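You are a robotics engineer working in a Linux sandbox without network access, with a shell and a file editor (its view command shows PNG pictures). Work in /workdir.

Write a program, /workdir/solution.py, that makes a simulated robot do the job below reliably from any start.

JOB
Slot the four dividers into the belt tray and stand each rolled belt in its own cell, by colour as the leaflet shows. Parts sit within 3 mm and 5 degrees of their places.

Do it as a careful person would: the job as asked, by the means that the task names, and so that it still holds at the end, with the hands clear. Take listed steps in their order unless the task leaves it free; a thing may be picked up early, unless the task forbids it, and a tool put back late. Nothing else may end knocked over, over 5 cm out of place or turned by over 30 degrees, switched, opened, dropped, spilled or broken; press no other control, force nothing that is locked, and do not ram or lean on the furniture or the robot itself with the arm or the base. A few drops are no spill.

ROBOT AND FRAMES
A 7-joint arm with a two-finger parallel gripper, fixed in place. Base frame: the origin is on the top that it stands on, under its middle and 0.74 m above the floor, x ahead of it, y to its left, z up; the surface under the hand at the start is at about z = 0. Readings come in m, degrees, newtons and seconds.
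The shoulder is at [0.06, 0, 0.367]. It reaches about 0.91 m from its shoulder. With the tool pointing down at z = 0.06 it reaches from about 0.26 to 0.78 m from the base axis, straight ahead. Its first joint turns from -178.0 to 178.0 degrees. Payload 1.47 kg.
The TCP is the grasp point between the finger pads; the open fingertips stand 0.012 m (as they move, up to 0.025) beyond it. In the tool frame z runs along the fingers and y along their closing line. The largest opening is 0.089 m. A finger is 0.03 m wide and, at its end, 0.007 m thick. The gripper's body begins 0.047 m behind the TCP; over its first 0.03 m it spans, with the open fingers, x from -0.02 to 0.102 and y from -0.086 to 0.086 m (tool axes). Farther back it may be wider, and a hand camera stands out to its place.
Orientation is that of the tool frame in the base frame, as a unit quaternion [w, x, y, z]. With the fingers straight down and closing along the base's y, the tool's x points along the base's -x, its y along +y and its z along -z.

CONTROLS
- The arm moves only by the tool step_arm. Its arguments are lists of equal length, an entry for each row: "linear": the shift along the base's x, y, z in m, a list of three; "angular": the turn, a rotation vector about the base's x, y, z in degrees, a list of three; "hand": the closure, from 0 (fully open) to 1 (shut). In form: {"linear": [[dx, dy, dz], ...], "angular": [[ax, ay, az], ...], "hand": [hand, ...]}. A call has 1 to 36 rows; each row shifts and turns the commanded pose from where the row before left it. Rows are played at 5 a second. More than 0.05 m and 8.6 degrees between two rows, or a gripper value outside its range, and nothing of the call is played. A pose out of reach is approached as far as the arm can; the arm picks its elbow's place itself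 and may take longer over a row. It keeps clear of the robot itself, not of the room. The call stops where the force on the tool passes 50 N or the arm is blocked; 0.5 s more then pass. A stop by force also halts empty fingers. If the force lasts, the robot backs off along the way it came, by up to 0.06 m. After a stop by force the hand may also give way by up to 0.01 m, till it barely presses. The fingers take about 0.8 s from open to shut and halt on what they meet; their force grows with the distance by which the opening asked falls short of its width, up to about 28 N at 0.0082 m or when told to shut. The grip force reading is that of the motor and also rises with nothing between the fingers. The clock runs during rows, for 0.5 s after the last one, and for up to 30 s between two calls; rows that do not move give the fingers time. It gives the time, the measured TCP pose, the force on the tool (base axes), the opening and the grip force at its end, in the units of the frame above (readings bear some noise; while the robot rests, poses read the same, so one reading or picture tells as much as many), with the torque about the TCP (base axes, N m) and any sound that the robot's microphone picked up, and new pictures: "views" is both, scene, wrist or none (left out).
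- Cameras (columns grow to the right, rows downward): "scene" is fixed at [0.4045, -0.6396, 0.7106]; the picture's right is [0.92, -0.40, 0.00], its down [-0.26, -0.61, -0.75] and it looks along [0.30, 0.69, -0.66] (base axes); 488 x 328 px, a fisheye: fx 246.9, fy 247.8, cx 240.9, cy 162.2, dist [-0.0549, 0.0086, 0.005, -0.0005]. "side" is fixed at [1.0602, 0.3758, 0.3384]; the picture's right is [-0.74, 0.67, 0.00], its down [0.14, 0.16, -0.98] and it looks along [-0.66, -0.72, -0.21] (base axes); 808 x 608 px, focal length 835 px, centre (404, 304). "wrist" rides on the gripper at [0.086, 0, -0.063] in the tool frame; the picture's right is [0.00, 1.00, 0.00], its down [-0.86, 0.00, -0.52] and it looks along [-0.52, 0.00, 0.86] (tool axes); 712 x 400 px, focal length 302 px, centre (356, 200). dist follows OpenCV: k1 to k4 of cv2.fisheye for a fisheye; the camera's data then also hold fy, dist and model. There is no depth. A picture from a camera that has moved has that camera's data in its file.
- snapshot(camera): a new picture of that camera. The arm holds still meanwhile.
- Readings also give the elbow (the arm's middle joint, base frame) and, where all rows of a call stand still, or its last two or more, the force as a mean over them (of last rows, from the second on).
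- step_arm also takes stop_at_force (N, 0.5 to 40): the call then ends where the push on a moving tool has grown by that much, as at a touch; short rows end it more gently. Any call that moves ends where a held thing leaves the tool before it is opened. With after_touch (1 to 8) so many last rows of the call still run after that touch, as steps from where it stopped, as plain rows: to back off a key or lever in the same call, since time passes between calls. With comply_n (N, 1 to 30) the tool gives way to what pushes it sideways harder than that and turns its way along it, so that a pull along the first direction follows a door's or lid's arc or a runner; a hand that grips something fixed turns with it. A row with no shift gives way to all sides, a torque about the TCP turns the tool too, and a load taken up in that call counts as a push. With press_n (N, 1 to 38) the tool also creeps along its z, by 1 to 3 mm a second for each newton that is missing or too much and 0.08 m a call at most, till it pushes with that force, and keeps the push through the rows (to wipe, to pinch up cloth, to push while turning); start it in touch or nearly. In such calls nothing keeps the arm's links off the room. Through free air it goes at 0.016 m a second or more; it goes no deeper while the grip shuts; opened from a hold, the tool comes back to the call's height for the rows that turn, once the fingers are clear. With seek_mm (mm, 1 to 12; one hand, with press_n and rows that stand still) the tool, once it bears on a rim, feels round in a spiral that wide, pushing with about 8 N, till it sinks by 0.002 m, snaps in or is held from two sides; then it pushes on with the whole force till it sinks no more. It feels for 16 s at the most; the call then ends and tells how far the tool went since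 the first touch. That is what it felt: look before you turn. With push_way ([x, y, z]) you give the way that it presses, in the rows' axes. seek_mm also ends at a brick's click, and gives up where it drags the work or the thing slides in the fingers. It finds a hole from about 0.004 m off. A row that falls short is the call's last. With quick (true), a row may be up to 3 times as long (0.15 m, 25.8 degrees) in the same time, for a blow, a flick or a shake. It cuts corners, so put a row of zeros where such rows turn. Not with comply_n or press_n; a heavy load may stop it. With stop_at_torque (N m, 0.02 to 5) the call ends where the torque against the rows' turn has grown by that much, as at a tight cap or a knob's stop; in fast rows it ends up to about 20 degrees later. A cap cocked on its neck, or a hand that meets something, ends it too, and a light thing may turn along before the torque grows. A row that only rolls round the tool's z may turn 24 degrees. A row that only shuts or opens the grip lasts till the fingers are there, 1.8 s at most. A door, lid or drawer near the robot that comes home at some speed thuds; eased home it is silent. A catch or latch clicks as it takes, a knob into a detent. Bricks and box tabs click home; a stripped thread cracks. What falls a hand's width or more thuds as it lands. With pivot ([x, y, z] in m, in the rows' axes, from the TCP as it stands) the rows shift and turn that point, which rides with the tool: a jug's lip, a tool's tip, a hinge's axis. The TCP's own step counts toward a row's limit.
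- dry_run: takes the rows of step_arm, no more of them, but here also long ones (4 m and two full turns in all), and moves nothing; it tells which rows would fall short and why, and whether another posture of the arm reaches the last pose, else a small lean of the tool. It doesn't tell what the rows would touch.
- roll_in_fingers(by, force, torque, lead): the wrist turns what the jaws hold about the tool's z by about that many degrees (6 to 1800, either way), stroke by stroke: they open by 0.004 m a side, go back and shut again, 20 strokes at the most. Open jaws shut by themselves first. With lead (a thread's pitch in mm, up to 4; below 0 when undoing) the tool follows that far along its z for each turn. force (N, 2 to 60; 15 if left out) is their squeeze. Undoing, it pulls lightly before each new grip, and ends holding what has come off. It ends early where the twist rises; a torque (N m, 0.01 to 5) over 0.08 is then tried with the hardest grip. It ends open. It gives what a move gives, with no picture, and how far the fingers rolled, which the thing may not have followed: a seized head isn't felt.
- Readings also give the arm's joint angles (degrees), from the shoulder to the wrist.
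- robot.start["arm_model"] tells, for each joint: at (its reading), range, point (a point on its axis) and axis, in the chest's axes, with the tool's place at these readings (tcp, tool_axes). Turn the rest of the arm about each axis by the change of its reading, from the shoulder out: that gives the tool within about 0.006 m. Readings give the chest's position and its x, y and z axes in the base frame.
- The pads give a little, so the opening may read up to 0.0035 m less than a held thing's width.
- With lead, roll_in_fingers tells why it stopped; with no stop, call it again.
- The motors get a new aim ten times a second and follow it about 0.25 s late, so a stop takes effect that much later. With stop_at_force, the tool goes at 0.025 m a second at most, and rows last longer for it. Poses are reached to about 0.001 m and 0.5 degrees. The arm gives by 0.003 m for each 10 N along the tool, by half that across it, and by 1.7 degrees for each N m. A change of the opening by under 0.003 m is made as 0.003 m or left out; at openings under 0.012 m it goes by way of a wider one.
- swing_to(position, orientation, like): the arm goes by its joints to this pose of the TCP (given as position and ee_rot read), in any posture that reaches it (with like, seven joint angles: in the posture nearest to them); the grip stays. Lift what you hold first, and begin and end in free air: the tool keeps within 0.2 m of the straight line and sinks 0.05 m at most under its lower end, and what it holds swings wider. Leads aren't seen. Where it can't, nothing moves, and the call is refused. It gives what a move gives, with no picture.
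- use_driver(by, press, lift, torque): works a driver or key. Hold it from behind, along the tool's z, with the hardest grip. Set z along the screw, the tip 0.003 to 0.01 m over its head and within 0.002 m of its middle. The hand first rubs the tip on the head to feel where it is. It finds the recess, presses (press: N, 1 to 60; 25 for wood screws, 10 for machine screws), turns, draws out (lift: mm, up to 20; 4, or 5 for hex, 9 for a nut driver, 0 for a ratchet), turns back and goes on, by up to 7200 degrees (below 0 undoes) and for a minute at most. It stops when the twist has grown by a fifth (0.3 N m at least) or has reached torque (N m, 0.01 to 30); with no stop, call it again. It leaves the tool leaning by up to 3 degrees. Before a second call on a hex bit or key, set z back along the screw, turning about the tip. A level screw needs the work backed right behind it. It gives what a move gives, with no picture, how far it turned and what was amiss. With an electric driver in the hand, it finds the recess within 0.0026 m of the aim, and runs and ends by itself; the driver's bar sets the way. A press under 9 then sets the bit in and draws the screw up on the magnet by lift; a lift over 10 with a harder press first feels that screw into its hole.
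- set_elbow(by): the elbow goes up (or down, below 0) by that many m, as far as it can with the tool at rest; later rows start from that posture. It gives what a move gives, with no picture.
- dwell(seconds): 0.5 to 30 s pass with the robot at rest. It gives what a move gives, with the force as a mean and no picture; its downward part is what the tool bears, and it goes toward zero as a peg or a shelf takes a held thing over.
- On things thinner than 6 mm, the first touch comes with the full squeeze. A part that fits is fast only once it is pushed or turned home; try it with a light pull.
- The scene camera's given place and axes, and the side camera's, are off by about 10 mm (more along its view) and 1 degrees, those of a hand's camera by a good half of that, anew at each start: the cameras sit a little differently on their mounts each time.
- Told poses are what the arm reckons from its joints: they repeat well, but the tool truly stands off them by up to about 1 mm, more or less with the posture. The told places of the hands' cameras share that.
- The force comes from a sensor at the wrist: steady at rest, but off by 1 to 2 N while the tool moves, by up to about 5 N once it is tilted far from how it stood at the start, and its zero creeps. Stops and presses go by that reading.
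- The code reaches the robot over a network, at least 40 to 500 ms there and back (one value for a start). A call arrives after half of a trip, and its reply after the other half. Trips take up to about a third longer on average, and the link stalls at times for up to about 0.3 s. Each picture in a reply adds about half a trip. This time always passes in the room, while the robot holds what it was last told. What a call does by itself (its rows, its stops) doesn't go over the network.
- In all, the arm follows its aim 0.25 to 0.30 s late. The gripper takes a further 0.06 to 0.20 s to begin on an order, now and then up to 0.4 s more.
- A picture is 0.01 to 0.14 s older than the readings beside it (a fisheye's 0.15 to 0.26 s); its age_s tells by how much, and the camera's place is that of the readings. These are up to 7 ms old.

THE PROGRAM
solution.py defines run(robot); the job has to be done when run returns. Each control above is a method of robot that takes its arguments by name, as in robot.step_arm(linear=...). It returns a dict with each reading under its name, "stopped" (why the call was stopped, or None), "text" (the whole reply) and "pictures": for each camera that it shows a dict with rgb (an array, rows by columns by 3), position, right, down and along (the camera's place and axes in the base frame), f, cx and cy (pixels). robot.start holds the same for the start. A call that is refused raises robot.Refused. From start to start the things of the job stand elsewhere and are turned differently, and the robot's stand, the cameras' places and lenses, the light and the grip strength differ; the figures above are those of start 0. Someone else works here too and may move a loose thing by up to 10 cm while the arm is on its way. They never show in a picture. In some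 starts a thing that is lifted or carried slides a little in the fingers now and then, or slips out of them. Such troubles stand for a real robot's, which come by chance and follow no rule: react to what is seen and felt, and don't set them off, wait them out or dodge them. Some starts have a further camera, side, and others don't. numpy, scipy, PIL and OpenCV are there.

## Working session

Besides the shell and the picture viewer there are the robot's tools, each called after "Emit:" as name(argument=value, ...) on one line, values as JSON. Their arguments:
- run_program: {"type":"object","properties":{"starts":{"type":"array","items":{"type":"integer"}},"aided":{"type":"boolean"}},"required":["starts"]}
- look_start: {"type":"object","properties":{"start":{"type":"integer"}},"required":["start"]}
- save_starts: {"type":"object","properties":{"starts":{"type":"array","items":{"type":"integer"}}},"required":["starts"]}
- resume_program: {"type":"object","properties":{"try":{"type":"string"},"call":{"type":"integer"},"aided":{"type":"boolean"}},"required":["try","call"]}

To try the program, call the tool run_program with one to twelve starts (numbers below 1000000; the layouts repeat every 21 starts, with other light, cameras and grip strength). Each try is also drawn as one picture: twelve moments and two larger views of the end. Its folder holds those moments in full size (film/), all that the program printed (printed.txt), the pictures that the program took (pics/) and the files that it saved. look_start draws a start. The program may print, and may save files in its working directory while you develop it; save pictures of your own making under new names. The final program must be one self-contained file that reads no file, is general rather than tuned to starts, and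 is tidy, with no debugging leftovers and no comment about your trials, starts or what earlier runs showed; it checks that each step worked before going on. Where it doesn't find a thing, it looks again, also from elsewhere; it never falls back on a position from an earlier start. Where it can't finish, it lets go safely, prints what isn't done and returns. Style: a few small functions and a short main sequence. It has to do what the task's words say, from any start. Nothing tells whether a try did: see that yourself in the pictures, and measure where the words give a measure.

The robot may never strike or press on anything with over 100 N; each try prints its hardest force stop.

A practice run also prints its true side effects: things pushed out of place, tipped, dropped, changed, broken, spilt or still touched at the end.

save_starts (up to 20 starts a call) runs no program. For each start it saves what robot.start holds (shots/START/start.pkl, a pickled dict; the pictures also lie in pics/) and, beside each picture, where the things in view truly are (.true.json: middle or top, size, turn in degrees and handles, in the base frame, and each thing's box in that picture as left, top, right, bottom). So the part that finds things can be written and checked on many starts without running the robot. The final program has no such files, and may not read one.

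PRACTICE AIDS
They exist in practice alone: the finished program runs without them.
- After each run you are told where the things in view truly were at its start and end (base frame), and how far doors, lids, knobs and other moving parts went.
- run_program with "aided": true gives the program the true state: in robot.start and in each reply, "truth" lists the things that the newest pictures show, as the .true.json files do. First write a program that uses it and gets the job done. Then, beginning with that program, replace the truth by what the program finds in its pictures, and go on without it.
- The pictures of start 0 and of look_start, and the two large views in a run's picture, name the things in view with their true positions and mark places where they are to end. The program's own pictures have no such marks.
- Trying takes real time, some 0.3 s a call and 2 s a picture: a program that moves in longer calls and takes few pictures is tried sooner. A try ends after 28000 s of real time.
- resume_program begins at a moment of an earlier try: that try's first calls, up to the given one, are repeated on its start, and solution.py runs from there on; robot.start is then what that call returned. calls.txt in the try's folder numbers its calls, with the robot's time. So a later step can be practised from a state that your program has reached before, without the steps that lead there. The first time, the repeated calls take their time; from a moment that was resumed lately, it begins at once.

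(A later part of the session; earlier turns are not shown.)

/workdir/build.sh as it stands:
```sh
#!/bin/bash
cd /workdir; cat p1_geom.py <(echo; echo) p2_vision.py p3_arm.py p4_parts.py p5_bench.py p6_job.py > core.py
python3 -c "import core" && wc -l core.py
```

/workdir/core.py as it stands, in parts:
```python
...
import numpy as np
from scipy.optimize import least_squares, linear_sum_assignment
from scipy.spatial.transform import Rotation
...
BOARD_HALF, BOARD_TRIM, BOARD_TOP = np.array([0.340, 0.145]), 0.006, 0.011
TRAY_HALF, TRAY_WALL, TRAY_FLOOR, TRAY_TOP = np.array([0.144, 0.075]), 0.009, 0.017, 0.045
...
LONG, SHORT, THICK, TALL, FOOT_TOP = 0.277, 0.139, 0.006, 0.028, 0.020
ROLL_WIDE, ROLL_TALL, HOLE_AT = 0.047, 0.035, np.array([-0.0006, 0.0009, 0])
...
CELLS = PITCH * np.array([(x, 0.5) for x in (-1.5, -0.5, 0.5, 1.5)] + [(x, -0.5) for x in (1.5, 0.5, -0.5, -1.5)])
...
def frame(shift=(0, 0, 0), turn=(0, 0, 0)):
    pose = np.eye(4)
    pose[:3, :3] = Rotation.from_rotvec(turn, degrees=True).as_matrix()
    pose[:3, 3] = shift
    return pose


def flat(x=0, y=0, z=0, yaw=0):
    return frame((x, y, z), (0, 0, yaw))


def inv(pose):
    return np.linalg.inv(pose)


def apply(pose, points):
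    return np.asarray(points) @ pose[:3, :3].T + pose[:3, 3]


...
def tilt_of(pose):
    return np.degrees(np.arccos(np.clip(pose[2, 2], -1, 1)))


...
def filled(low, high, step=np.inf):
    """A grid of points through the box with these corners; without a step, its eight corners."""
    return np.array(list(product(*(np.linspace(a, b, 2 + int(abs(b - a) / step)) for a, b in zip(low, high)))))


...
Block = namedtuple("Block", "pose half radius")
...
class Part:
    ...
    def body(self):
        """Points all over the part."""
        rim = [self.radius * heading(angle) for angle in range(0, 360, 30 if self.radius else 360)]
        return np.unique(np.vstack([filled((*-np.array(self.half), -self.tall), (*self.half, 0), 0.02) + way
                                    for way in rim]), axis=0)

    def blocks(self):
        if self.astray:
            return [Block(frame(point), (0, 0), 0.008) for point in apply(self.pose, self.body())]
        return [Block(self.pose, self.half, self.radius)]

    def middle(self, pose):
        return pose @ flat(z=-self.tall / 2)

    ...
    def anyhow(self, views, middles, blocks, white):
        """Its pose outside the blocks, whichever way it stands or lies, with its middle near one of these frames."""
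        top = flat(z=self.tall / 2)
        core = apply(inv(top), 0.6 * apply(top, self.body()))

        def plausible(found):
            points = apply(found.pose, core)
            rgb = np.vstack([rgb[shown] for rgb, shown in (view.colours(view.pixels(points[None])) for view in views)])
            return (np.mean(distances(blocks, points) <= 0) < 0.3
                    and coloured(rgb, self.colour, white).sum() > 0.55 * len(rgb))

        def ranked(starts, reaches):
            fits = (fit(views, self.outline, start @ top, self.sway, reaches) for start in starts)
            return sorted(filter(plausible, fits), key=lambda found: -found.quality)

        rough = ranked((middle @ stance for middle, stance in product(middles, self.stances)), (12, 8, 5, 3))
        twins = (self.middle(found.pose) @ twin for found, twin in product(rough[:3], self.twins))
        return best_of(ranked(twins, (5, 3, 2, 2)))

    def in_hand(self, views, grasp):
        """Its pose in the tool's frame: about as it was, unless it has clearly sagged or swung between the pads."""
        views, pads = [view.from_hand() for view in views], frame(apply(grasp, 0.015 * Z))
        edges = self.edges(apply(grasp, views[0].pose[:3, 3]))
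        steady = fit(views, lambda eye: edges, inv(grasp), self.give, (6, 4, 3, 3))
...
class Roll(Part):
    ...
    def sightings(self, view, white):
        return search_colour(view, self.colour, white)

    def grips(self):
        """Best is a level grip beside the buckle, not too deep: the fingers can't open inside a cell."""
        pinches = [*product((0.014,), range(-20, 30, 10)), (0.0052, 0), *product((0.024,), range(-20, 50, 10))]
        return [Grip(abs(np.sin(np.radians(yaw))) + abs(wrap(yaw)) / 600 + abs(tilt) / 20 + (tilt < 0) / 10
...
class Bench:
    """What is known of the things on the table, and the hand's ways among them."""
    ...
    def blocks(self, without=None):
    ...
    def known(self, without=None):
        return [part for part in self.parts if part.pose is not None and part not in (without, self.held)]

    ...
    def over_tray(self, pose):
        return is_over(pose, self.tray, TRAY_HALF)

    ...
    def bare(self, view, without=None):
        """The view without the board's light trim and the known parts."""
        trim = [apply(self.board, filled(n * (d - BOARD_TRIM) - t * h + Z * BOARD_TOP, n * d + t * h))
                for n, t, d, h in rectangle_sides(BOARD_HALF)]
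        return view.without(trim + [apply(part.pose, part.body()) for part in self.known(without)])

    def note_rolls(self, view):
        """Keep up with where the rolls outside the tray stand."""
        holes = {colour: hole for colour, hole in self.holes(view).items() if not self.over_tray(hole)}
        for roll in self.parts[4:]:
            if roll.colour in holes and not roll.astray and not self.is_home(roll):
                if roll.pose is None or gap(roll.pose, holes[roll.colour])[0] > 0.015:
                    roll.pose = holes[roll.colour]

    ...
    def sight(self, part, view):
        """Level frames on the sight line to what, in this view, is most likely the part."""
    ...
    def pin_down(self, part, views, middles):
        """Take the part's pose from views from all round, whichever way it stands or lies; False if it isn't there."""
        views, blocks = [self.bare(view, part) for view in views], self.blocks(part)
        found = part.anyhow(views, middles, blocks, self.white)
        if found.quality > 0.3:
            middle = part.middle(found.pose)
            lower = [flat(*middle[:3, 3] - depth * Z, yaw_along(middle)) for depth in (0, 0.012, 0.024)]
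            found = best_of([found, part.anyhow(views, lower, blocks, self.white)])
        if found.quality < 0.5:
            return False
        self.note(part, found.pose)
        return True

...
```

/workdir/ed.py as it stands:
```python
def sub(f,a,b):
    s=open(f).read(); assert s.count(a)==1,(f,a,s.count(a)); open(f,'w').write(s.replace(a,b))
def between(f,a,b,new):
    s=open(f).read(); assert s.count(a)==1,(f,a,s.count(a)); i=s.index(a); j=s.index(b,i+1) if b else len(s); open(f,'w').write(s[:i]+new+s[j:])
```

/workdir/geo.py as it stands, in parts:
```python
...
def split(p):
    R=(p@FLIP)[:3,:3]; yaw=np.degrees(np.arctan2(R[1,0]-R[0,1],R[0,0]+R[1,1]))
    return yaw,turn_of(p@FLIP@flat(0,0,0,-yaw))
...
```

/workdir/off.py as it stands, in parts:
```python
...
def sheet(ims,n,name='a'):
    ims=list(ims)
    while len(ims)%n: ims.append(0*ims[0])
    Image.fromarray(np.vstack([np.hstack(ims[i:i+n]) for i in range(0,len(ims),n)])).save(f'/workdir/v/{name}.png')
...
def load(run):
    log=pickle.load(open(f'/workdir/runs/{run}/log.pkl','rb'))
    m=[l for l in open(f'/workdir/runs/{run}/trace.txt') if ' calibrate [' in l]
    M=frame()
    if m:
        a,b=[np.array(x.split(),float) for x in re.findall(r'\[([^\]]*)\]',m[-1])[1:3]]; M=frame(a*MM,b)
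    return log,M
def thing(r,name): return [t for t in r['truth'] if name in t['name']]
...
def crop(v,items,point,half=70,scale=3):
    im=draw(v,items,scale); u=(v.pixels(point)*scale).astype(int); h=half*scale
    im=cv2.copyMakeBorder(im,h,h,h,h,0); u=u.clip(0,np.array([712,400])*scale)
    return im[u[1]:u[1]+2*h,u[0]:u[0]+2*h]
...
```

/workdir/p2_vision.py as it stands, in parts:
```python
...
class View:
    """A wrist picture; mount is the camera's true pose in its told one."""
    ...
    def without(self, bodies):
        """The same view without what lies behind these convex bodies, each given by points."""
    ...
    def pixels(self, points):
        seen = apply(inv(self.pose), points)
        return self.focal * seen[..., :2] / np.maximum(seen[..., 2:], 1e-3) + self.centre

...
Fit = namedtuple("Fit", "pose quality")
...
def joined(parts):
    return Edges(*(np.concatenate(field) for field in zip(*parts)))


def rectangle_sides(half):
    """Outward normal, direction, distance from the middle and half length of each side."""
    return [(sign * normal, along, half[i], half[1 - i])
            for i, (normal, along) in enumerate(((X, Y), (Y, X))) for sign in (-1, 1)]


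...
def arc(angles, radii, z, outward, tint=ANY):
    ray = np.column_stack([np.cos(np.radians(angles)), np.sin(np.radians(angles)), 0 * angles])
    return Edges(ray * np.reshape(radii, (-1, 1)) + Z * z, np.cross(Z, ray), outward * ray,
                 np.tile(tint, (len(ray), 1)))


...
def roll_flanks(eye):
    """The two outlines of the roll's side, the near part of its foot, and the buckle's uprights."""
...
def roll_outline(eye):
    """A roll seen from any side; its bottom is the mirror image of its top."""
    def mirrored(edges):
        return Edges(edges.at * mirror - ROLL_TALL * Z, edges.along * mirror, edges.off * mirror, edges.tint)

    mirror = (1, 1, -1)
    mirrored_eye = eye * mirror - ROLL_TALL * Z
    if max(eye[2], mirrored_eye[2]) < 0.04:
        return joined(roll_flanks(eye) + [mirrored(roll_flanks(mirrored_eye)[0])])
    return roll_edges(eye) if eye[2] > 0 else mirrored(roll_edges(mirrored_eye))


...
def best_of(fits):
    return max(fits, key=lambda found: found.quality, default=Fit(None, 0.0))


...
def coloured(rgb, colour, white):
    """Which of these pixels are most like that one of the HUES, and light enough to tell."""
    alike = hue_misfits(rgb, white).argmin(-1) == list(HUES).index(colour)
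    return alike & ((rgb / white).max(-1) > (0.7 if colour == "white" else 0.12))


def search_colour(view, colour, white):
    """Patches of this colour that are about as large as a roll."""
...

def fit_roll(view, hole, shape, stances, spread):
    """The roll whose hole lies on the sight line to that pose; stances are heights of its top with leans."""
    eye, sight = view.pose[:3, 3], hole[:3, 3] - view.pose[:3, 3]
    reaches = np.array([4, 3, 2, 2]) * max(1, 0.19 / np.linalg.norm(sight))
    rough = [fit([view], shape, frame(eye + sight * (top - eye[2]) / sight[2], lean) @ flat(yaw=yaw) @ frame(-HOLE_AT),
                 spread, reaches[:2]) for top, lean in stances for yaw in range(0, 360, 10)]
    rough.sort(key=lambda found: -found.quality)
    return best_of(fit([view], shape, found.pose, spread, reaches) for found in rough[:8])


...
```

```bash
cd /workdir && cat > mkcases.py <<'EOF'
"""mkcases.py RUN...: one case for each pin_down with truth -> cases/RUN_CALL.pkl"""
from off import *
os.makedirs('cases',exist_ok=True)
for run in sys.argv[1:]:
    log,M=load(run); St=pickle.load(open(f'runs/{run}/states.pkl','rb'))
    ids=[i for i,(n,k,r) in enumerate(log) if r.get('pictures') and 'wrist' in r['pictures']]
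    name=None
    for l in open(f'runs/{run}/trace.txt'):
        w=l.split()
        if '== PART' in l: name=' '.join(x for x in w[4:] if x!='astray')
        if len(w)>2 and w[2]=='sight': s=int(w[0])
        if len(w)>2 and w[2]=='PIN':
            e=int(w[0]); vs=[i for i in ids if s<=i<=e]
            key='long' if 'long' in name else 'short' if 'short' in name else name.split()[0]
            ts=[t for i in vs for t in thing(log[i][2],key)]
            if not ts or s not in St: continue
            keep=lambda r:dict(pictures=dict(wrist=r['pictures']['wrist']),position=r['position'],gripper_width=r['gripper_width'])
            pickle.dump(dict(state=St[s],name=name,replies=[keep(log[i][2]) for i in vs],truth=ts),open(f'cases/{run}_{e:04d}.pkl','wb'))
EOF
python3 mkcases.py 030_start656; ls cases; cat >> off.py <<'EOF'
def case(f):
    c=pickle.load(open(f,'rb')); d=dict(c['state'])
    b=Bench(None); b.parts+=[Roll(n,cell) for n,cell in zip(['purple','brown','red','yellow',None,'white','green','blue'],CELLS) if n]
    for p,(n,pose,astray) in zip(b.parts,d.pop('parts')): p.pose,p.astray=pose,astray
    b.__dict__.update(d); part=[p for p in b.parts if p.name==c['name']][0]
    ts=c['truth']
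    if 'short' in c['name']: ts=[min(ts,key=lambda t:np.linalg.norm(t['centre']-part.pose[:3,3]) + 9*any(q is not part and q.pose is not None and np.linalg.norm(t['centre']-q.middle(q.pose)[:3,3])<0.005 for q in b.parts))]
    return b,part,[View(r,d['mount']) for r in c['replies']],ts[-1]
EOF
cat > t70.py <<'EOF'
from off import *
for f in sorted(glob.glob('cases/030*'))[int(sys.argv[1])::2]:
    b,p,views,t=case(f); c=np.array(t['centre'])
    vs=[b.bare(v,p) for v in views]
    g=p.anyhow(vs,[flat(*c)],b.blocks(p),b.white)
    m=b.sight(p,views[0])
    print(f[-8:-4],'true start: q%.2f'%g.quality,None if g.pose is None else ((p.middle(g.pose)[:3,3]-c)*1000).round(1),None if g.pose is None else round(tilt_of(g.pose)),'| sight',((m[2][:3,3]-c)*1000).round(0) if m else None,flush=True)
EOF
export OMP_NUM_THREADS=1; python3 t70.py 0 > o0.txt & python3 t70.py 1 > o1.txt; wait; sort o0.txt o1.txt
```

```text
030_start656_0111.pkl
030_start656_0136.pkl
030_start656_0162.pkl
030_start656_0185.pkl
030_start656_0208.pkl
030_start656_0231.pkl
030_start656_0247.pkl
030_start656_0278.pkl
030_start656_0294.pkl
030_start656_0313.pkl
030_start656_0330.pkl
030_start656_0349.pkl
030_start656_0370.pkl
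030_start656_0386.pkl
030_start656_0401.pkl
030_start656_0419.pkl
030_start656_0447.pkl
030_start656_0472.pkl
030_start656_0504.pkl
0111 true start: q0.51 [ 2.2 -0.4  4.4] 92 | sight [17. -5.  4.]
0136 true start: q0.50 [ 0.1 -0.1  1.4] 88 | sight [ 9. -6.  4.]
0162 true start: q0.56 [2.5 0.  0.3] 88 | sight [14. -1.  4.]
0185 true start: q0.64 [ 2.9 -2.   0.7] 81 | sight [14. -4.  4.]
0208 true start: q0.52 [-0.3  0.2  1.3] 95 | sight [ 7. -2.  4.]
0231 true start: q0.57 [3.6 0.6 6.7] 93 | sight [18.  4.  4.]
0247 true start: q0.53 [1.9 0.5 5.8] 88 | sight [20.  2.  4.]
0278 true start: q0.48 [0.9 0.3 4.8] 93 | sight [16.  2.  4.]
0294 true start: q0.52 [ 2.9 -0.2  6.8] 91 | sight [15.  5.  4.]
0313 true start: q0.52 [ 2.7 -0.7  4.2] 91 | sight [13. -5.  4.]
0330 true start: q0.54 [ 1.4 -4.2  3.2] 86 | sight [ 2. 11.  4.]
0349 true start: q0.51 [ 2.3 -0.3  5.2] 88 | sight [20. -1.  4.]
0370 true start: q0.50 [1.9 0.8 6. ] 91 | sight [12. -9.  4.]
0386 true start: q0.60 [1.5 0.1 1.5] 91 | sight [ 12. -10.   4.]
0401 true start: q0.52 [1.8 0.  3.7] 90 | sight [12. -4.  4.]
0419 true start: q0.52 [ 1.4 -4.   3.9] 82 | sight [ 4. 13.  4.]
0447 true start: q0.68 [ 2.4 -0.  -0.1] 90 | sight [ 7. -9. 10.]
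0472 true start: q0.70 [ 2.  -0.   2.3] 90 | sight [ 2. -2. 13.]
0504 true start: q0.70 [2.5 0.3 2.9] 90 | sight [-0. -2. 13.]
```

```bash
cd /workdir; cat > conv18.py <<'EOF'
from off import *
for f in sorted(glob.glob('runs/018_*/cases.pkl')):
    for i,c in enumerate(pickle.load(open(f,'rb'))):
        names=[p.name for p in Bench(None).parts]+[n+' belt' for n in ['purple','brown','red','yellow','white','green','blue']]
        K=dict(c['known']); K[c['name']]=flat(*c['spot'][:2],TRAY_TOP)
        feet=[Block(c['tray']@flat(x,y,FOOT_TOP,a)@flat(s*0.368*L),(0.01,0.011),0) for x,y,a,L in ((0,.14,0,LONG),(-.19,.09,90,SHORT),(-.24,.09,90,SHORT),(-.29,.09,90,SHORT)) for s in (-1,1)]
        st=dict(tray=c['tray'],board=c['board'],white=c['white'],mount=c['mount'],feet=feet,parts=[(n,K.get(n),n==c['name']) for n in names])
        keep=lambda r:dict(pictures=dict(wrist=r['pictures']['wrist']),position=r['position'],gripper_width=r['gripper_width'])
        pickle.dump(dict(state=st,name=c['name'],replies=[keep(r) for r in [c['first']]+c['views']],truth=[c['truth']]),open('cases/%s_%04d.pkl'%(f.split('/')[1],i),'wb'))
EOF
python3 conv18.py; cat > t71.py <<'EOF'
from off import *
from scipy.optimize import minimize
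from scipy.ndimage import map_coordinates
def walls(b):
    return [apply(b.tray, filled(n * (d - TRAY_WALL) - t * h + Z*BOARD_TOP, n * d + t * h + Z * TRAY_TOP,0.02)) for n, t, d, h in rectangle_sides(TRAY_HALF)]
def front(b,view,part,middle):
    toward=(view.pose[:3,3]-middle)*(1,1,0)
    bodies=walls(b)+[apply(o.pose,o.body()) for o in b.known(part)]
    bodies=[body[(body-middle)@toward>0] for body in bodies]
    return view.without([x for x in bodies if len(x)]+(walls(b) if part.colour=='brown' else []))
def llr(view,colour,white):
    m=cv2.morphologyEx(np.uint8(coloured(cv2.GaussianBlur(view.rgb,(0,0),0.8),colour,white)),cv2.MORPH_CLOSE,np.ones((7,7)))
    return np.float32(view.free*(2.0*m-1))
if __name__=='__main__':
    ims=[]
    fs=[f for f in sorted(glob.glob('cases/*.pkl')) if 'belt' in pickle.load(open(f,'rb'))['name']]
    for f in [fs[int(a)] for a in sys.argv[1:]]:
        b,p,views,t=case(f); c=np.array(t['centre']); print(f,p.name,t['tilt'],apply(inv(b.tray),c)*1000)
        for v in views[:4:2]:
            ims.append(crop(v,[],c,50,2)); w=copy(v); w.rgb=np.dstack([llr(front(b,v,p,c),p.colour,b.white)*127+127]*3); w.free=np.ones_like(v.free); ims.append(crop(w,[],c,50,2))
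    sheet(ims,8)
EOF
python3 t71.py 0 1 2 3 4 5 6 7 8 9 13 18
```

```text
cases/018_start309_0000.pkl purple belt 0 [205.73  41.91  28.63]
cases/018_start309_0001.pkl brown belt 0 [-190.38  -45.61   28.63]
cases/018_start309_0002.pkl red belt 0 [186.82 118.94  28.63]
cases/018_start309_0003.pkl yellow belt 0 [194.65 -20.07  28.63]
cases/018_start309_0004.pkl white belt 0 [264.8  105.84  28.63]
cases/018_start309_0005.pkl blue belt 90 [-204.81 -152.87   23.83]
cases/018_start310_0000.pkl purple belt 90 [-35.13  35.96  40.67]
cases/018_start310_0001.pkl brown belt 90 [-157.75 -321.17   23.67]
cases/018_start310_0002.pkl red belt 90 [150.79 118.16  35.67]
cases/018_start310_0003.pkl yellow belt 180 [212.91   4.22  28.67]
cases/030_start656_0111.pkl blue belt 90 [-94.89 -37.13  40.86]
cases/030_start656_0231.pkl blue belt 90 [-115.89  -37.16   40.86]
```

View /workdir/v/a.png

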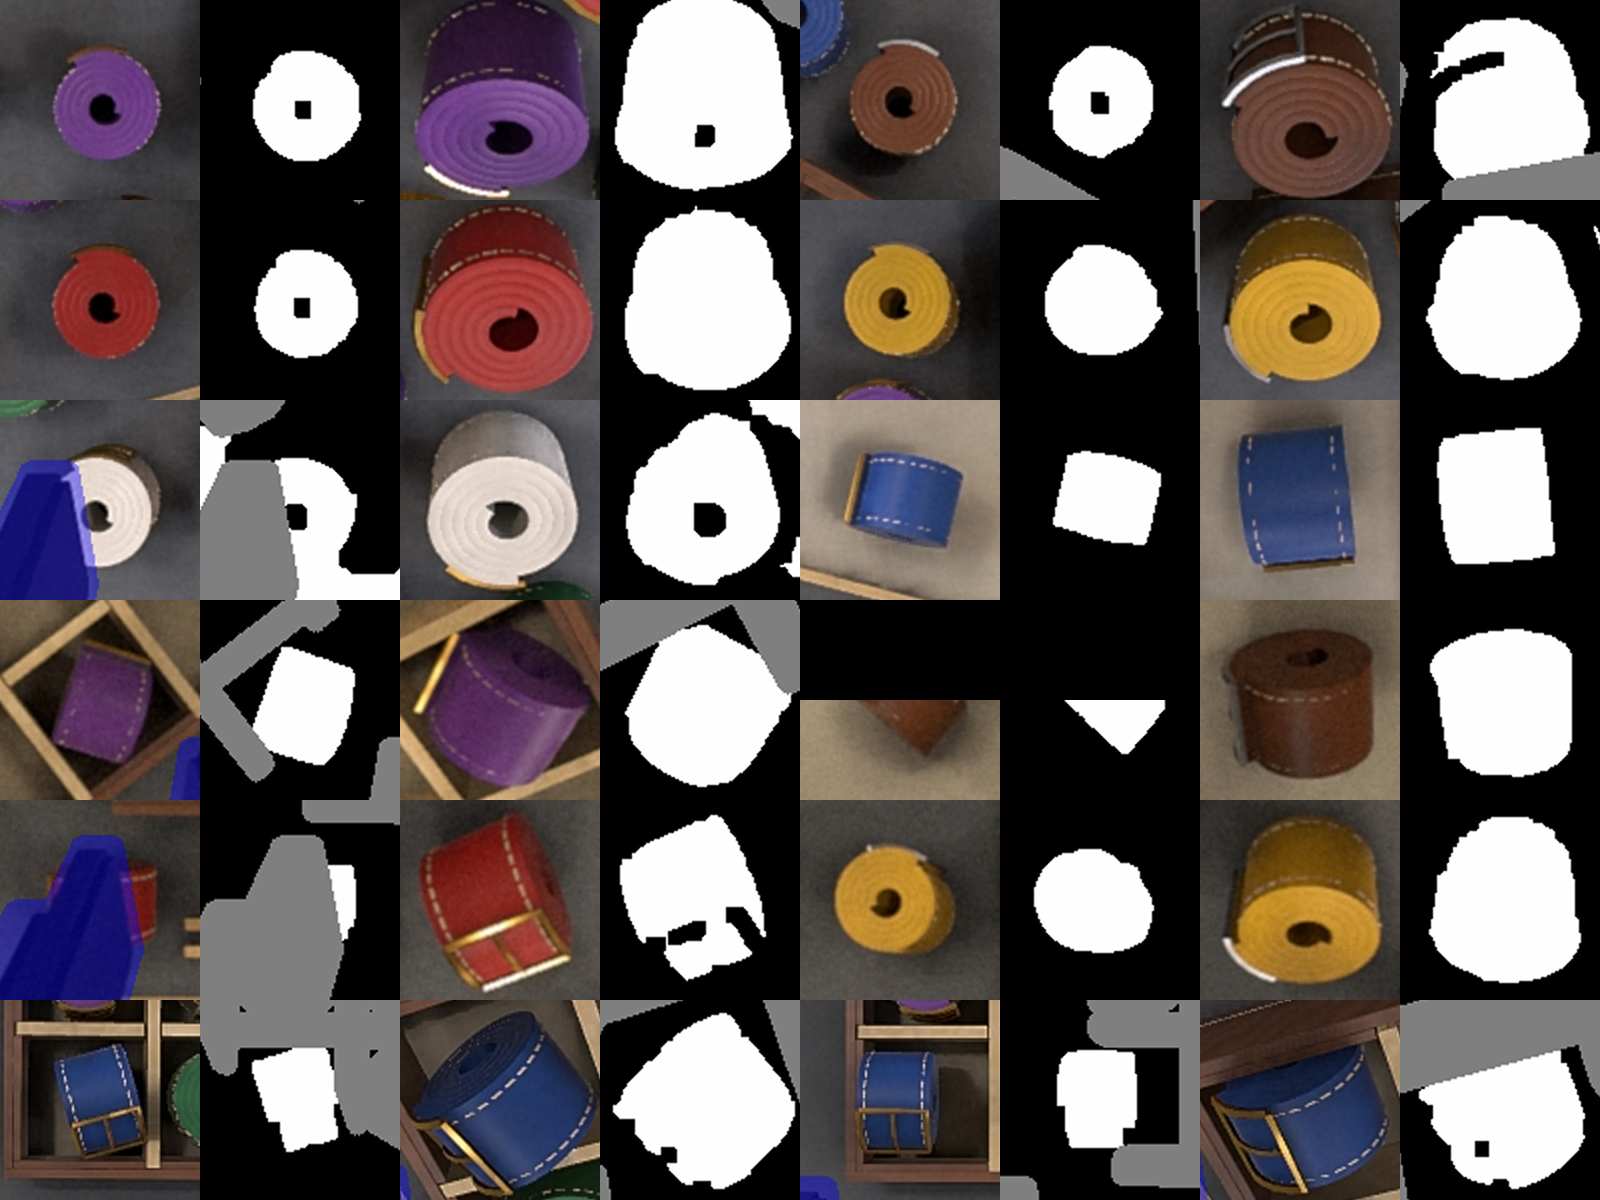

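```bash
cd /workdir && cat > t72.py <<'EOF'
from t71 import *
from multiprocessing import Pool
RIM=np.vstack([arc(np.arange(0,360,20.),0.0238,z,1).at for z in (-ROLL_TALL/2,ROLL_TALL/2)])
def cover(views,sums,middle):
    total=area=0; pts=apply(middle,RIM)
    for view,s in zip(views,sums):
        hull=cv2.convexHull(np.float32(view.pixels(pts)))[:,0]; side=np.roll(hull,-1,0)-hull
        path=hull[:,None]+side[:,None]*np.float32([[.125],[.375],[.625],[.875]])
        total+=cv2.remap(s,path,None,cv2.INTER_LINEAR,borderMode=cv2.BORDER_REPLICATE).mean(1)@side[:,1]; area+=cv2.contourArea(hull)
    return total,area
def sil(views,sums,start):
    mv=lambda a:start@frame(a[:3]*0.01,(a[3]*20,a[4]*20,0))
    r=minimize(lambda a:-cover(views,sums,mv(a))[0]/1000,np.zeros(5),method='Nelder-Mead',options=dict(initial_simplex=np.vstack([np.zeros(5),np.eye(5)]),xatol=0.02,fatol=0.01))
    return Fit(mv(r.x),-r.fun)
def one(f):
    b,p,views,t=case(f); c=np.array(t['centre']); t0=time.process_time()
    m=b.sight(p,views[0])
    if not m: return f+' no sight'
    mid=m[1][:3,3]; t0=time.process_time()
    vs=[front(b,v,p,mid) for v in views]
    sums=[np.pad(llr(v,p.colour,b.white)[1:-1,1:],((1,1),(1,0))).cumsum(1) for v in vs]
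    g=best_of(sil(vs,sums,x) for x in m[::3])
    g=best_of(sil(vs,sums,flat(*g.pose[:3,3])@s) for s in p.stances)
    tot,area=cover(vs,sums,g.pose); t1=time.process_time()
    top=flat(z=p.tall/2)
    vs=[front(b,v,p,g.pose[:3,3]) for v in views]
    e=best_of(fit(vs,p.outline,g.pose@tw@top,(1.5,1.5,1.5,3,3,6),(4,3,2,2)) for tw in p.twins)
    E=lambda pose:((pose[:3,3]-c)*1000).round(1)
    ax=lambda pose:p.middle(pose)@flat(*(0.0023,-0.0007))
    ok=b.pin_down(p,views,m)
    return '%s %-6s T%3.0f | sil %.2f %s t%3.0f %.1fs | edge q%.2f %s t%3.0f | old %s %s t%3.0f'%(f[-12:-4],p.colour,t['tilt'],tot/area,E(g.pose),tilt_of(g.pose),t1-t0,e.quality,E(ax(e.pose)),tilt_of(e.pose),int(ok),E(ax(p.pose)),tilt_of(p.pose))
if __name__=='__main__':
    cv2.setNumThreads(1)
    fs=[f for f in sorted(glob.glob('cases/*.pkl')) if 'belt' in pickle.load(open(f,'rb'))['name']]
    for r in Pool(2).imap(one,fs): print(r,flush=True)
EOF
OMP_NUM_THREADS=1 python3 t72.py
```

```text
309_0000 purple T  0 | sil 0.90 [2.2 1.8 0.1] t  0 0.8s | edge q0.64 [ 0.3 -0.1 -0.9] t  0 | old 1 [ 0.1  0.1 -0.7] t  0
309_0001 brown  T  0 | sil 0.78 [ 0.7 -1.5  0.7] t  3 0.8s | edge q0.74 [-0.5  0.2 -0.6] t  0 | old 1 [-0.2  0.2 -0.6] t  1
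309_0002 red    T  0 | sil 0.85 [ 1.3  0.3 -0.6] t  4 0.8s | edge q0.78 [-0.3 -0.1 -0.7] t  0 | old 1 [-0.3 -0.1 -0.7] t  0
309_0003 yellow T  0 | sil 0.91 [1.7 1.1 1.4] t  2 0.7s | edge q0.68 [-0.3  0.2 -0.4] t  0 | old 1 [-0.2  0.  -0.5] t  1
309_0004 white  T  0 | sil 0.74 [ 7.5 -2.5 11.5] t 90 0.7s | edge q0.27 [ 9.  -0.3  9.7] t 89 | old 1 [ 0.1  0.  -0.8] t  0
309_0005 blue   T 90 | sil 0.91 [-0.9  2.  -1.1] t 91 0.8s | edge q0.77 [-0.6 -0.2  0.8] t 90 | old 1 [-0.6 -0.2  0.8] t 90
310_0000 purple T 90 | sil 0.95 [ 1.8 -1.3  0.8] t 89 0.8s | edge q0.66 [ 0.5  0.7 -0.3] t 89 | old 0 [-27.6 -15.5 -13.5] t  0
cases/018_start310_0001.pkl no sight
cases/018_start310_0002.pkl no sight
310_0003 yellow T180 | sil 0.89 [ 1.  -1.   0.4] t  1 0.8s | edge q0.81 [-0.3  0.2 -0.5] t180 | old 1 [-0.2  0.2 -0.5] t180
310_0004 white  T  0 | sil 0.59 [ 1.3 -0.2  4.1] t 87 0.8s | edge q0.33 [ 2.8 -0.8  2.1] t 86 | old 1 [-0.1 -0.4 -0.4] t  0
cases/018_start310_0005.pkl no sight
310_0006 blue   T180 | sil 0.87 [ 1.  -2.4  1.2] t  2 0.8s | edge q0.77 [-0.4 -0.6 -0.8] t179 | old 1 [-0.3 -0.5 -0.8] t179
656_0111 blue   T 90 | sil 0.78 [2.1 0.6 2.3] t 89 0.8s | edge q0.67 [ 0.7 -0.   1.7] t 90 | old 1 [13.7 -7.8  9.1] t 80
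656_0136 blue   T 90 | sil 0.77 [3.3 0.2 1.8] t 89 0.8s | edge q0.70 [ 1.1 -0.7  1.2] t 90 | old 1 [ 6.8 -8.5  9.2] t100
656_0162 blue   T 90 | sil 0.73 [2.6 0.2 1.2] t 87 0.8s | edge q0.57 [ 0.5 -1.   1.5] t 88 | old 1 [13.6 -1.5  5. ] t101
656_0185 blue   T 90 | sil 0.75 [2.  0.6 1.6] t 88 0.8s | edge q0.69 [ 0.8 -0.2  1.8] t 90 | old 1 [12.9 -2.5  9.5] t105
656_0208 blue   T 90 | sil 0.77 [1.7 0.9 1. ] t 87 0.8s | edge q0.66 [0.5 0.3 2.5] t 89 | old 1 [ 0.2 -0.8  0. ] t 90
656_0231 blue   T 90 | sil 0.72 [2.1 0.9 1. ] t 91 0.8s | edge q0.68 [-0.6  0.5  0.1] t 90 | old 0 [ -0.8 -26.8   0. ] t 90
656_0247 blue   T 90 | sil 0.70 [2.  1.5 0.6] t 90 0.8s | edge q0.58 [-0.1  1.6  0.6] t 90 | old 1 [23.9 -1.8 21.2] t 95
656_0278 blue   T 90 | sil 0.71 [2.2 1.3 0.7] t 93 0.7s | edge q0.64 [-0.5  1.2 -0. ] t 93 | old 0 [22.8 -2.8 21.5] t 95
656_0294 blue   T 90 | sil 0.71 [3.  1.2 1.2] t 90 0.8s | edge q0.54 [ 1.9  1.  -0.4] t 91 | old 0 [22.8 -2.8 21.5] t 95
656_0313 blue   T 90 | sil 0.69 [1.7 1.5 0.8] t 92 0.7s | edge q0.67 [-0.1  0.7  1.7] t 90 | old 0 [22.8 -2.8 21.5] t 95
656_0330 blue   T 90 | sil 0.47 [1.6 0.1 1.3] t 88 0.8s | edge q0.63 [-0.6  0.1  2.2] t 89 | old 1 [-0.8 -4.5  4.6] t 84
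656_0349 blue   T 90 | sil 0.70 [1.5 1.5 1.4] t 91 0.7s | edge q0.69 [0.1 0.5 1.4] t 90 | old 1 [14.3  0.4  7.3] t 91
656_0370 blue   T 90 | sil 0.68 [2.1 1.4 1.2] t 92 0.8s | edge q0.66 [0.  0.6 2. ] t 90 | old 0 [14.3  0.4  7.3] t 91
656_0386 blue   T 90 | sil 0.70 [2.8 1.5 1.4] t 94 0.8s | edge q0.62 [1.3 1.1 1.9] t 85 | old 0 [14.3  0.4  7.3] t 91
656_0401 blue   T 90 | sil 0.66 [4.  1.9 3. ] t 66 0.8s | edge q0.33 [3.1 0.8 5. ] t 66 | old 0 [14.3  0.4  7.3] t 91
656_0419 blue   T 90 | sil 0.48 [2.1 0.7 1.4] t 90 0.9s | edge q0.61 [-0.4  0.4  0.2] t 90 | old 1 [-0.5 -4.6  4.5] t 84
656_0447 blue   T 90 | sil 0.92 [ 2.9 -0.5  0. ] t 89 0.8s | edge q0.64 [ 0.3 -0.1  0.9] t 90 | old 1 [ 0.1 -1.7 -0.7] t 94
656_0472 blue   T 90 | sil 0.99 [ 1.8 -0.3  2.3] t 88 0.8s | edge q0.68 [0.2 0.1 0.8] t 90 | old 1 [0.2 0.1 0.8] t 90
656_0504 blue   T 90 | sil 0.98 [2.3 0.2 3.3] t 88 0.9s | edge q0.68 [0.7 0.4 1.3] t 90 | old 1 [0.6 0.4 1.4] t 90
```

```bash
cd /workdir && python3 - <<'EOF'
from ed import *
sub('p1_geom.py','from scipy.optimize import least_squares, linear_sum_assignment','from scipy.optimize import least_squares, linear_sum_assignment, minimize')
sub('p2_vision.py','''def fit_roll(view, hole,''','''def fit_patches(views, colour, white, middles, stances):
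    """Poses of a roll's middle, the best first, in which it covers the patches of its colour and little else."""
    def summed_votes(view):
        patches = np.uint8(coloured(cv2.GaussianBlur(view.rgb, (0, 0), 0.8), colour, white))
        votes = view.free * (2 * np.float32(cv2.morphologyEx(patches, cv2.MORPH_CLOSE, np.ones((7, 7)))) - 1)
        return np.pad(votes[1:-1, 1:], ((1, 1), (1, 0))).cumsum(1)

    def covered(pose, view, sums):
        """The sum of the votes inside the outline, taken as an integral along it."""
        hull = cv2.convexHull(np.float32(view.pixels(apply(pose, rims))))
        sides = np.roll(hull, -1, 0) - hull
        path = hull + sides * np.float32([[1], [3], [5], [7]]) / 8
        return cv2.remap(sums, path, None, cv2.INTER_LINEAR, borderMode=cv2.BORDER_REPLICATE).mean(1) @ sides[:, 0, 1]

    def settled(start):
        def moved(amounts):
            return start @ frame(0.01 * amounts[:3], (*20 * amounts[3:], 0))

        best = minimize(lambda amounts: -sum(covered(moved(amounts), *pair) for pair in zip(views, votes)), np.zeros(5),
                        method="Nelder-Mead", options=dict(initial_simplex=np.eye(6, 5), xatol=0.02, fatol=10))
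        return Fit(moved(best.x), -best.fun)

    rims = np.vstack([arc(np.arange(0, 360, 20.0), ROLL_WIDE / 2, z, 1).at for z in (-ROLL_TALL / 2, ROLL_TALL / 2)])
    votes = [summed_votes(view) for view in views]
    middle = flat(*best_of(map(settled, middles)).pose[:3, 3])
    return [found.pose for found in sorted((settled(middle @ stance) for stance in stances), key=lambda f: -f.quality)]


def fit_roll(view, hole,''')
sub('p4_parts.py','''        rough = ranked((middle @ stance for middle, stance in product(middles, self.stances)), (12, 8, 5, 3))
        twins = (self.middle(found.pose) @ twin for found, twin in product(rough[:3], self.twins))
        return best_of(ranked(twins, (5, 3, 2, 2)))
''','''        rough = ranked((middle @ stance for middle, stance in product(middles, self.stances)), (12, 8, 5, 3))
        starts = [self.middle(found.pose) for found in rough[:3]] + self.by_colour(views, middles, white)
        return best_of(ranked((start @ twin for start, twin in product(starts, self.twins)), (5, 3, 2, 2)))

    def by_colour(self, views, middles, white):
        """Guesses at its middle's pose, if its colour sets it off from all else."""
        return []
''')
sub('p4_parts.py','''        return search_colour(view, self.colour, white)
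''','''        return search_colour(view, self.colour, white)

    def by_colour(self, views, middles, white):
        return fit_patches(views, self.colour, white, middles, self.stances)[:2]
''')
sub('p5_bench.py','''    def note_rolls(self, view):''','''    def unscreened(self, view, part, middle):
        """The view without what stands in front of a part with about that middle, or could be taken for it."""
        walls = [apply(self.tray, filled(n * (d - TRAY_WALL) - t * h, n * d + t * h + Z * TRAY_TOP, 0.02))
                 for n, t, d, h in rectangle_sides(TRAY_HALF)]
        bodies = walls + [apply(other.pose, other.body()) for other in self.known(part)]
        fronts = [body[(body - middle[:3, 3])[:, :2] @ (view.pose - middle)[:2, 3] > 0] for body in bodies]
        return (view if isinstance(part, Roll) else self.bare(view, part)).without(filter(len, fronts))

    def note_rolls(self, view):''')
sub('p5_bench.py','''        views, blocks = [self.bare(view, part) for view in views], self.blocks(part)
        found = part.anyhow''','''        views, blocks = [self.unscreened(view, part, middles[1]) for view in views], self.blocks(part)
        found = part.anyhow''')
EOF
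./build.sh; cat > t73.py <<'EOF'
from off import *
from multiprocessing import Pool
import core
def one(f):
    b,p,views,t=case(f); c=np.array(t['centre']); t0=time.process_time()
    m=b.sight(p,views[0]); t1=time.process_time()
    if not m: return f[6:]+' %s no sight'%p.name
    px=np.linalg.norm(views[0].pixels(m[1][:3,3])-views[0].pixels(c))
    Q=[]; bo=core.best_of
    def spy(f): r=bo(f); Q.append(r.quality); return r
    core.best_of=spy; ok=b.pin_down(p,views,m); core.best_of=bo
    mid=p.middle(p.pose)@(flat(0.0023,-0.0007) if isinstance(p,Roll) else flat())
    e=(mid[:3,3]-c)*1000
    return '%s %-6s %s px%3.0f ok%d q%.2f err %4.1f tilt %3.0f/%3.0f cpu %.0f+%.0f'%(f[-12:-4],p.name[:6],'IN ' if b.over_tray(flat(*c)) else '   ',px,ok,Q[-1],np.linalg.norm(e),tilt_of(p.pose),t['tilt'],t1-t0,time.process_time()-t1)
if __name__=='__main__':
    cv2.setNumThreads(1)
    fs=sorted(f for a in sys.argv[1:] for f in glob.glob(f'cases/{a}*.pkl'))
    for r in Pool(2).imap(one,fs): print(r,flush=True)
EOF
OMP_NUM_THREADS=1 python3 t73.py 018 030
```

```text
1574 core.py
300_0000 long d     px  1 ok1 q0.70 err  0.6 tilt  90/ 90 cpu 9+16
301_0000 left s     px  5 ok1 q0.60 err  2.5 tilt   1/  0 cpu 5+9
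301_0001 middle     px 53 ok1 q0.64 err 51.9 tilt   0/ 17 cpu 5+9
301_0002 right      px 68 ok1 q0.60 err 52.7 tilt   1/ 90 cpu 5+9
302_0000 left s IN  px  5 ok1 q0.76 err  0.8 tilt   1/  0 cpu 6+9
302_0001 middle IN  px  1 ok1 q0.76 err  0.3 tilt  89/ 90 cpu 5+9
302_0002 right      px290 ok1 q0.60 err 291.0 tilt 106/ 90 cpu 5+9
303_0000 long d     px 13 ok1 q0.81 err  0.4 tilt  16/ 17 cpu 9+16
305_0000 left s IN  px  5 ok1 q0.74 err  1.1 tilt   1/  0 cpu 5+9
018_start305_0001.pkl middle short divider no sight
305_0002 right  IN  px173 ok1 q0.84 err 158.9 tilt  66/ 90 cpu 5+9
306_0000 long d     px  1 ok1 q0.84 err  0.7 tilt  16/ 17 cpu 9+16
307_0000 left s IN  px  1 ok1 q0.78 err  0.8 tilt  90/ 90 cpu 5+9
307_0001 middle     px 48 ok1 q0.75 err 56.5 tilt  88/ 37 cpu 6+9
307_0002 right  IN  px  4 ok1 q0.70 err  1.0 tilt  33/ 33 cpu 5+9
308_0000 left s     px  6 ok1 q0.64 err  1.3 tilt   1/  0 cpu 5+9
308_0001 middle IN  px  1 ok1 q0.76 err  1.1 tilt  87/ 90 cpu 5+9
309_0000 purple     px  2 ok1 q0.73 err  0.8 tilt   0/  0 cpu 2+17
309_0001 brown      px  3 ok1 q0.74 err  0.6 tilt   1/  0 cpu 4+17
309_0002 red be     px  2 ok1 q0.78 err  0.8 tilt   0/  0 cpu 2+17
309_0003 yellow     px  3 ok1 q0.76 err  0.6 tilt   1/  0 cpu 2+17multiprocessing.pool.RemoteTraceback: 
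"""
Traceback (most recent call last):
  File "/workdir/t73.py", line 6, in one
    m=b.sight(p,views[0]); t1=time.process_time()
  File "/workdir/core.py", line 1237, in sight
    fits = [part.anyhow([view], [found.pose], blocks, self.white) for found in sorted(seen, key=likelihood)[-3:]]
            ~~~~~~~~~~~^^^^^^^^^^^^^^^^^^^^^^^^^^^^^^^^^^^^^^^^^^
  File "/workdir/core.py", line 848, in anyhow
    return best_of(ranked((start @ twin for start, twin in product(starts, self.twins)), (5, 3, 2, 2)))
                   ~~~~~~^^^^^^^^^^^^^^^^^^^^^^^^^^^^^^^^^^^^^^^^^^^^^^^^^^^^^^^^^^^^^^^^^^^^^^^^^^^^^
  File "/workdir/core.py", line 844, in ranked
    return sorted(filter(plausible, fits), key=lambda found: -found.quality)
  File "/workdir/core.py", line 843, in <genexpr>
    fits = (fit(views, self.outline, start @ top, self.sway, reaches) for start in starts)
            ~~~^^^^^^^^^^^^^^^^^^^^^^^^^^^^^^^^^^^^^^^^^^^^^^^^^^^^^^
  File "/workdir/core.py", line 425, in fit
    matches = [match_edges(view, shape, moved(amounts), reach) for view in views]
               ~~~~~~~~~~~^^^^^^^^^^^^^^^^^^^^^^^^^^^^^^^^^^^^
  File "/workdir/core.py", line 380, in match_edges
    edges = shape(apply(inv(pose), view.pose[:3, 3]))
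  File "/workdir/core.py", line 374, in roll_outline
    return joined(roll_flanks(eye) + [mirrored(roll_flanks(mirrored_eye)[0])])
                                               ~~~~~~~~~~~~~~~~~~~~~~~~~^^^
IndexError: list index out of range
"""

The above exception was the direct cause of the following exception:

Traceback (most recent call last):
  File "/workdir/t73.py", line 18, in <module>
    for r in Pool(2).imap(one,fs): print(r,flush=True)
             ~~~~~~~~~~~~^^^^^^^^
IndexError: list index out of range
```

```bash
cd /workdir && python3 - <<'EOF'
from ed import *
sub('p2_vision.py','''        best = minimize(lambda amounts: -sum(covered(moved(amounts), *pair) for pair in zip(views, votes)), np.zeros(5),
                        method="Nelder-Mead", options=dict(initial_simplex=np.eye(6, 5), xatol=0.02, fatol=10))
''','''        best = minimize(lambda amounts: -sum(covered(moved(amounts), *pair) for pair in zip(views, votes)),
                        np.zeros(5), method="Nelder-Mead", bounds=[(-2.5, 2.5)] * 5,
                        options=dict(initial_simplex=np.eye(6, 5), xatol=0.02, fatol=10))
''')
sub('p2_vision.py','''        return joined(roll_flanks(eye) + [mirrored(roll_flanks(mirrored_eye)[0])])''','''        return joined(roll_flanks(eye) + [mirrored(roll_flanks(mirrored_eye)[0])])''')
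sub('p2_vision.py','''    if max(eye[2], mirrored_eye[2]) < 0.04:
''','''    if max(eye[2], mirrored_eye[2]) < 0.04 and roll_flanks(eye):
''')
EOF
./build.sh; export OMP_NUM_THREADS=1; python3 t73.py 018_start309 018_start310 030; mkdir -p old && cp core_028.py old/core.py && cp off.py t73.py old/ && ln -sfn ../cases old/cases && cd old && echo OLD && python3 t73.py 018_start301 018_start302 018_start305 018_start307
```

```text
1575 core.py
309_0000 purple     px  2 ok1 q0.73 err  0.8 tilt   0/  0 cpu 2+17
309_0001 brown      px  3 ok1 q0.74 err  0.6 tilt   1/  0 cpu 5+18
309_0002 red be     px  2 ok1 q0.78 err  0.8 tilt   0/  0 cpu 2+17
309_0003 yellow     px  3 ok1 q0.76 err  0.6 tilt   0/  0 cpu 2+18
309_0004 white      px  3 ok1 q0.75 err  0.8 tilt   0/  0 cpu 7+17
309_0005 blue b     px  3 ok1 q0.77 err  1.0 tilt  90/ 90 cpu 2+17
310_0000 purple IN  px  2 ok1 q0.67 err  1.0 tilt  90/ 90 cpu 2+16
310_0001 brown      px 11 ok1 q0.69 err  1.2 tilt  91/ 90 cpu 4+16
310_0002 red be     px  4 ok1 q0.69 err  0.6 tilt  90/ 90 cpu 1+17
310_0003 yellow     px  2 ok1 q0.81 err  0.6 tilt 180/180 cpu 2+18
310_0004 white      px  6 ok1 q0.75 err  0.6 tilt   0/  0 cpu 6+17
018_start310_0005.pkl green belt no sight
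310_0006 blue b     px  3 ok1 q0.77 err  1.0 tilt 179/180 cpu 2+17
656_0111 blue b IN  px  1 ok1 q0.69 err  1.8 tilt  90/ 90 cpu 2+16
656_0136 blue b IN  px 11 ok1 q0.73 err  1.8 tilt  90/ 90 cpu 2+16
656_0162 blue b IN  px 14 ok1 q0.69 err  2.4 tilt  90/ 90 cpu 2+16
656_0185 blue b IN  px 14 ok1 q0.69 err  1.9 tilt  90/ 90 cpu 2+16
656_0208 blue b IN  px  7 ok1 q0.70 err  1.8 tilt  89/ 90 cpu 2+17
656_0231 blue b IN  px  1 ok1 q0.71 err  1.9 tilt  90/ 90 cpu 2+16
656_0247 blue b IN  px 20 ok1 q0.75 err  1.5 tilt  90/ 90 cpu 7+16
656_0278 blue b IN  px 16 ok1 q0.66 err  1.7 tilt  90/ 90 cpu 2+16
656_0294 blue b IN  px  2 ok1 q0.69 err  2.3 tilt  91/ 90 cpu 5+15
656_0313 blue b IN  px 15 ok1 q0.72 err  1.6 tilt  90/ 90 cpu 2+16
656_0330 blue b IN  px 16 ok1 q0.55 err  2.8 tilt  91/ 90 cpu 2+16
656_0349 blue b IN  px 19 ok1 q0.71 err  1.5 tilt  91/ 90 cpu 2+16
656_0370 blue b IN  px 15 ok1 q0.73 err  1.9 tilt  91/ 90 cpu 2+16
656_0386 blue b IN  px  2 ok1 q0.60 err 13.8 tilt  81/ 90 cpu 5+17
656_0401 blue b IN  px  2 ok1 q0.67 err  1.7 tilt  91/ 90 cpu 2+17
656_0419 blue b IN  px 18 ok1 q0.57 err  5.9 tilt  94/ 90 cpu 2+16
656_0447 blue b     px  9 ok1 q0.69 err  1.0 tilt  90/ 90 cpu 2+16
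656_0472 blue b     px  2 ok1 q0.70 err  0.8 tilt  90/ 90 cpu 2+16
656_0504 blue b     px  1 ok1 q0.70 err  1.5 tilt  90/ 90 cpu 2+16
OLD
301_0000 left s     px  5 ok1 q0.60 err  2.5 tilt   1/  0 cpu 5+9
301_0001 middle     px 53 ok1 q0.64 err 51.9 tilt   0/ 17 cpu 5+9
301_0002 right      px 68 ok1 q0.60 err 52.7 tilt   1/ 90 cpu 4+7
302_0000 left s IN  px  5 ok1 q0.78 err  0.8 tilt   0/  0 cpu 4+7
302_0001 middle IN  px  1 ok1 q0.75 err  0.2 tilt  89/ 90 cpu 4+7
302_0002 right      px290 ok1 q0.72 err 291.4 tilt 105/ 90 cpu 4+7
305_0000 left s IN  px  5 ok1 q0.72 err  1.0 tilt   1/  0 cpu 4+8
018_start305_0001.pkl middle short divider no sight
305_0002 right  IN  px173 ok1 q0.84 err 158.9 tilt  66/ 90 cpu 4+7
307_0000 left s IN  px  1 ok1 q0.78 err  0.9 tilt  90/ 90 cpu 4+7
307_0001 middle     px 48 ok1 q0.76 err 56.6 tilt  87/ 37 cpu 5+7
307_0002 right  IN  px  4 ok1 q0.72 err  1.0 tilt  33/ 33 cpu 4+7
```

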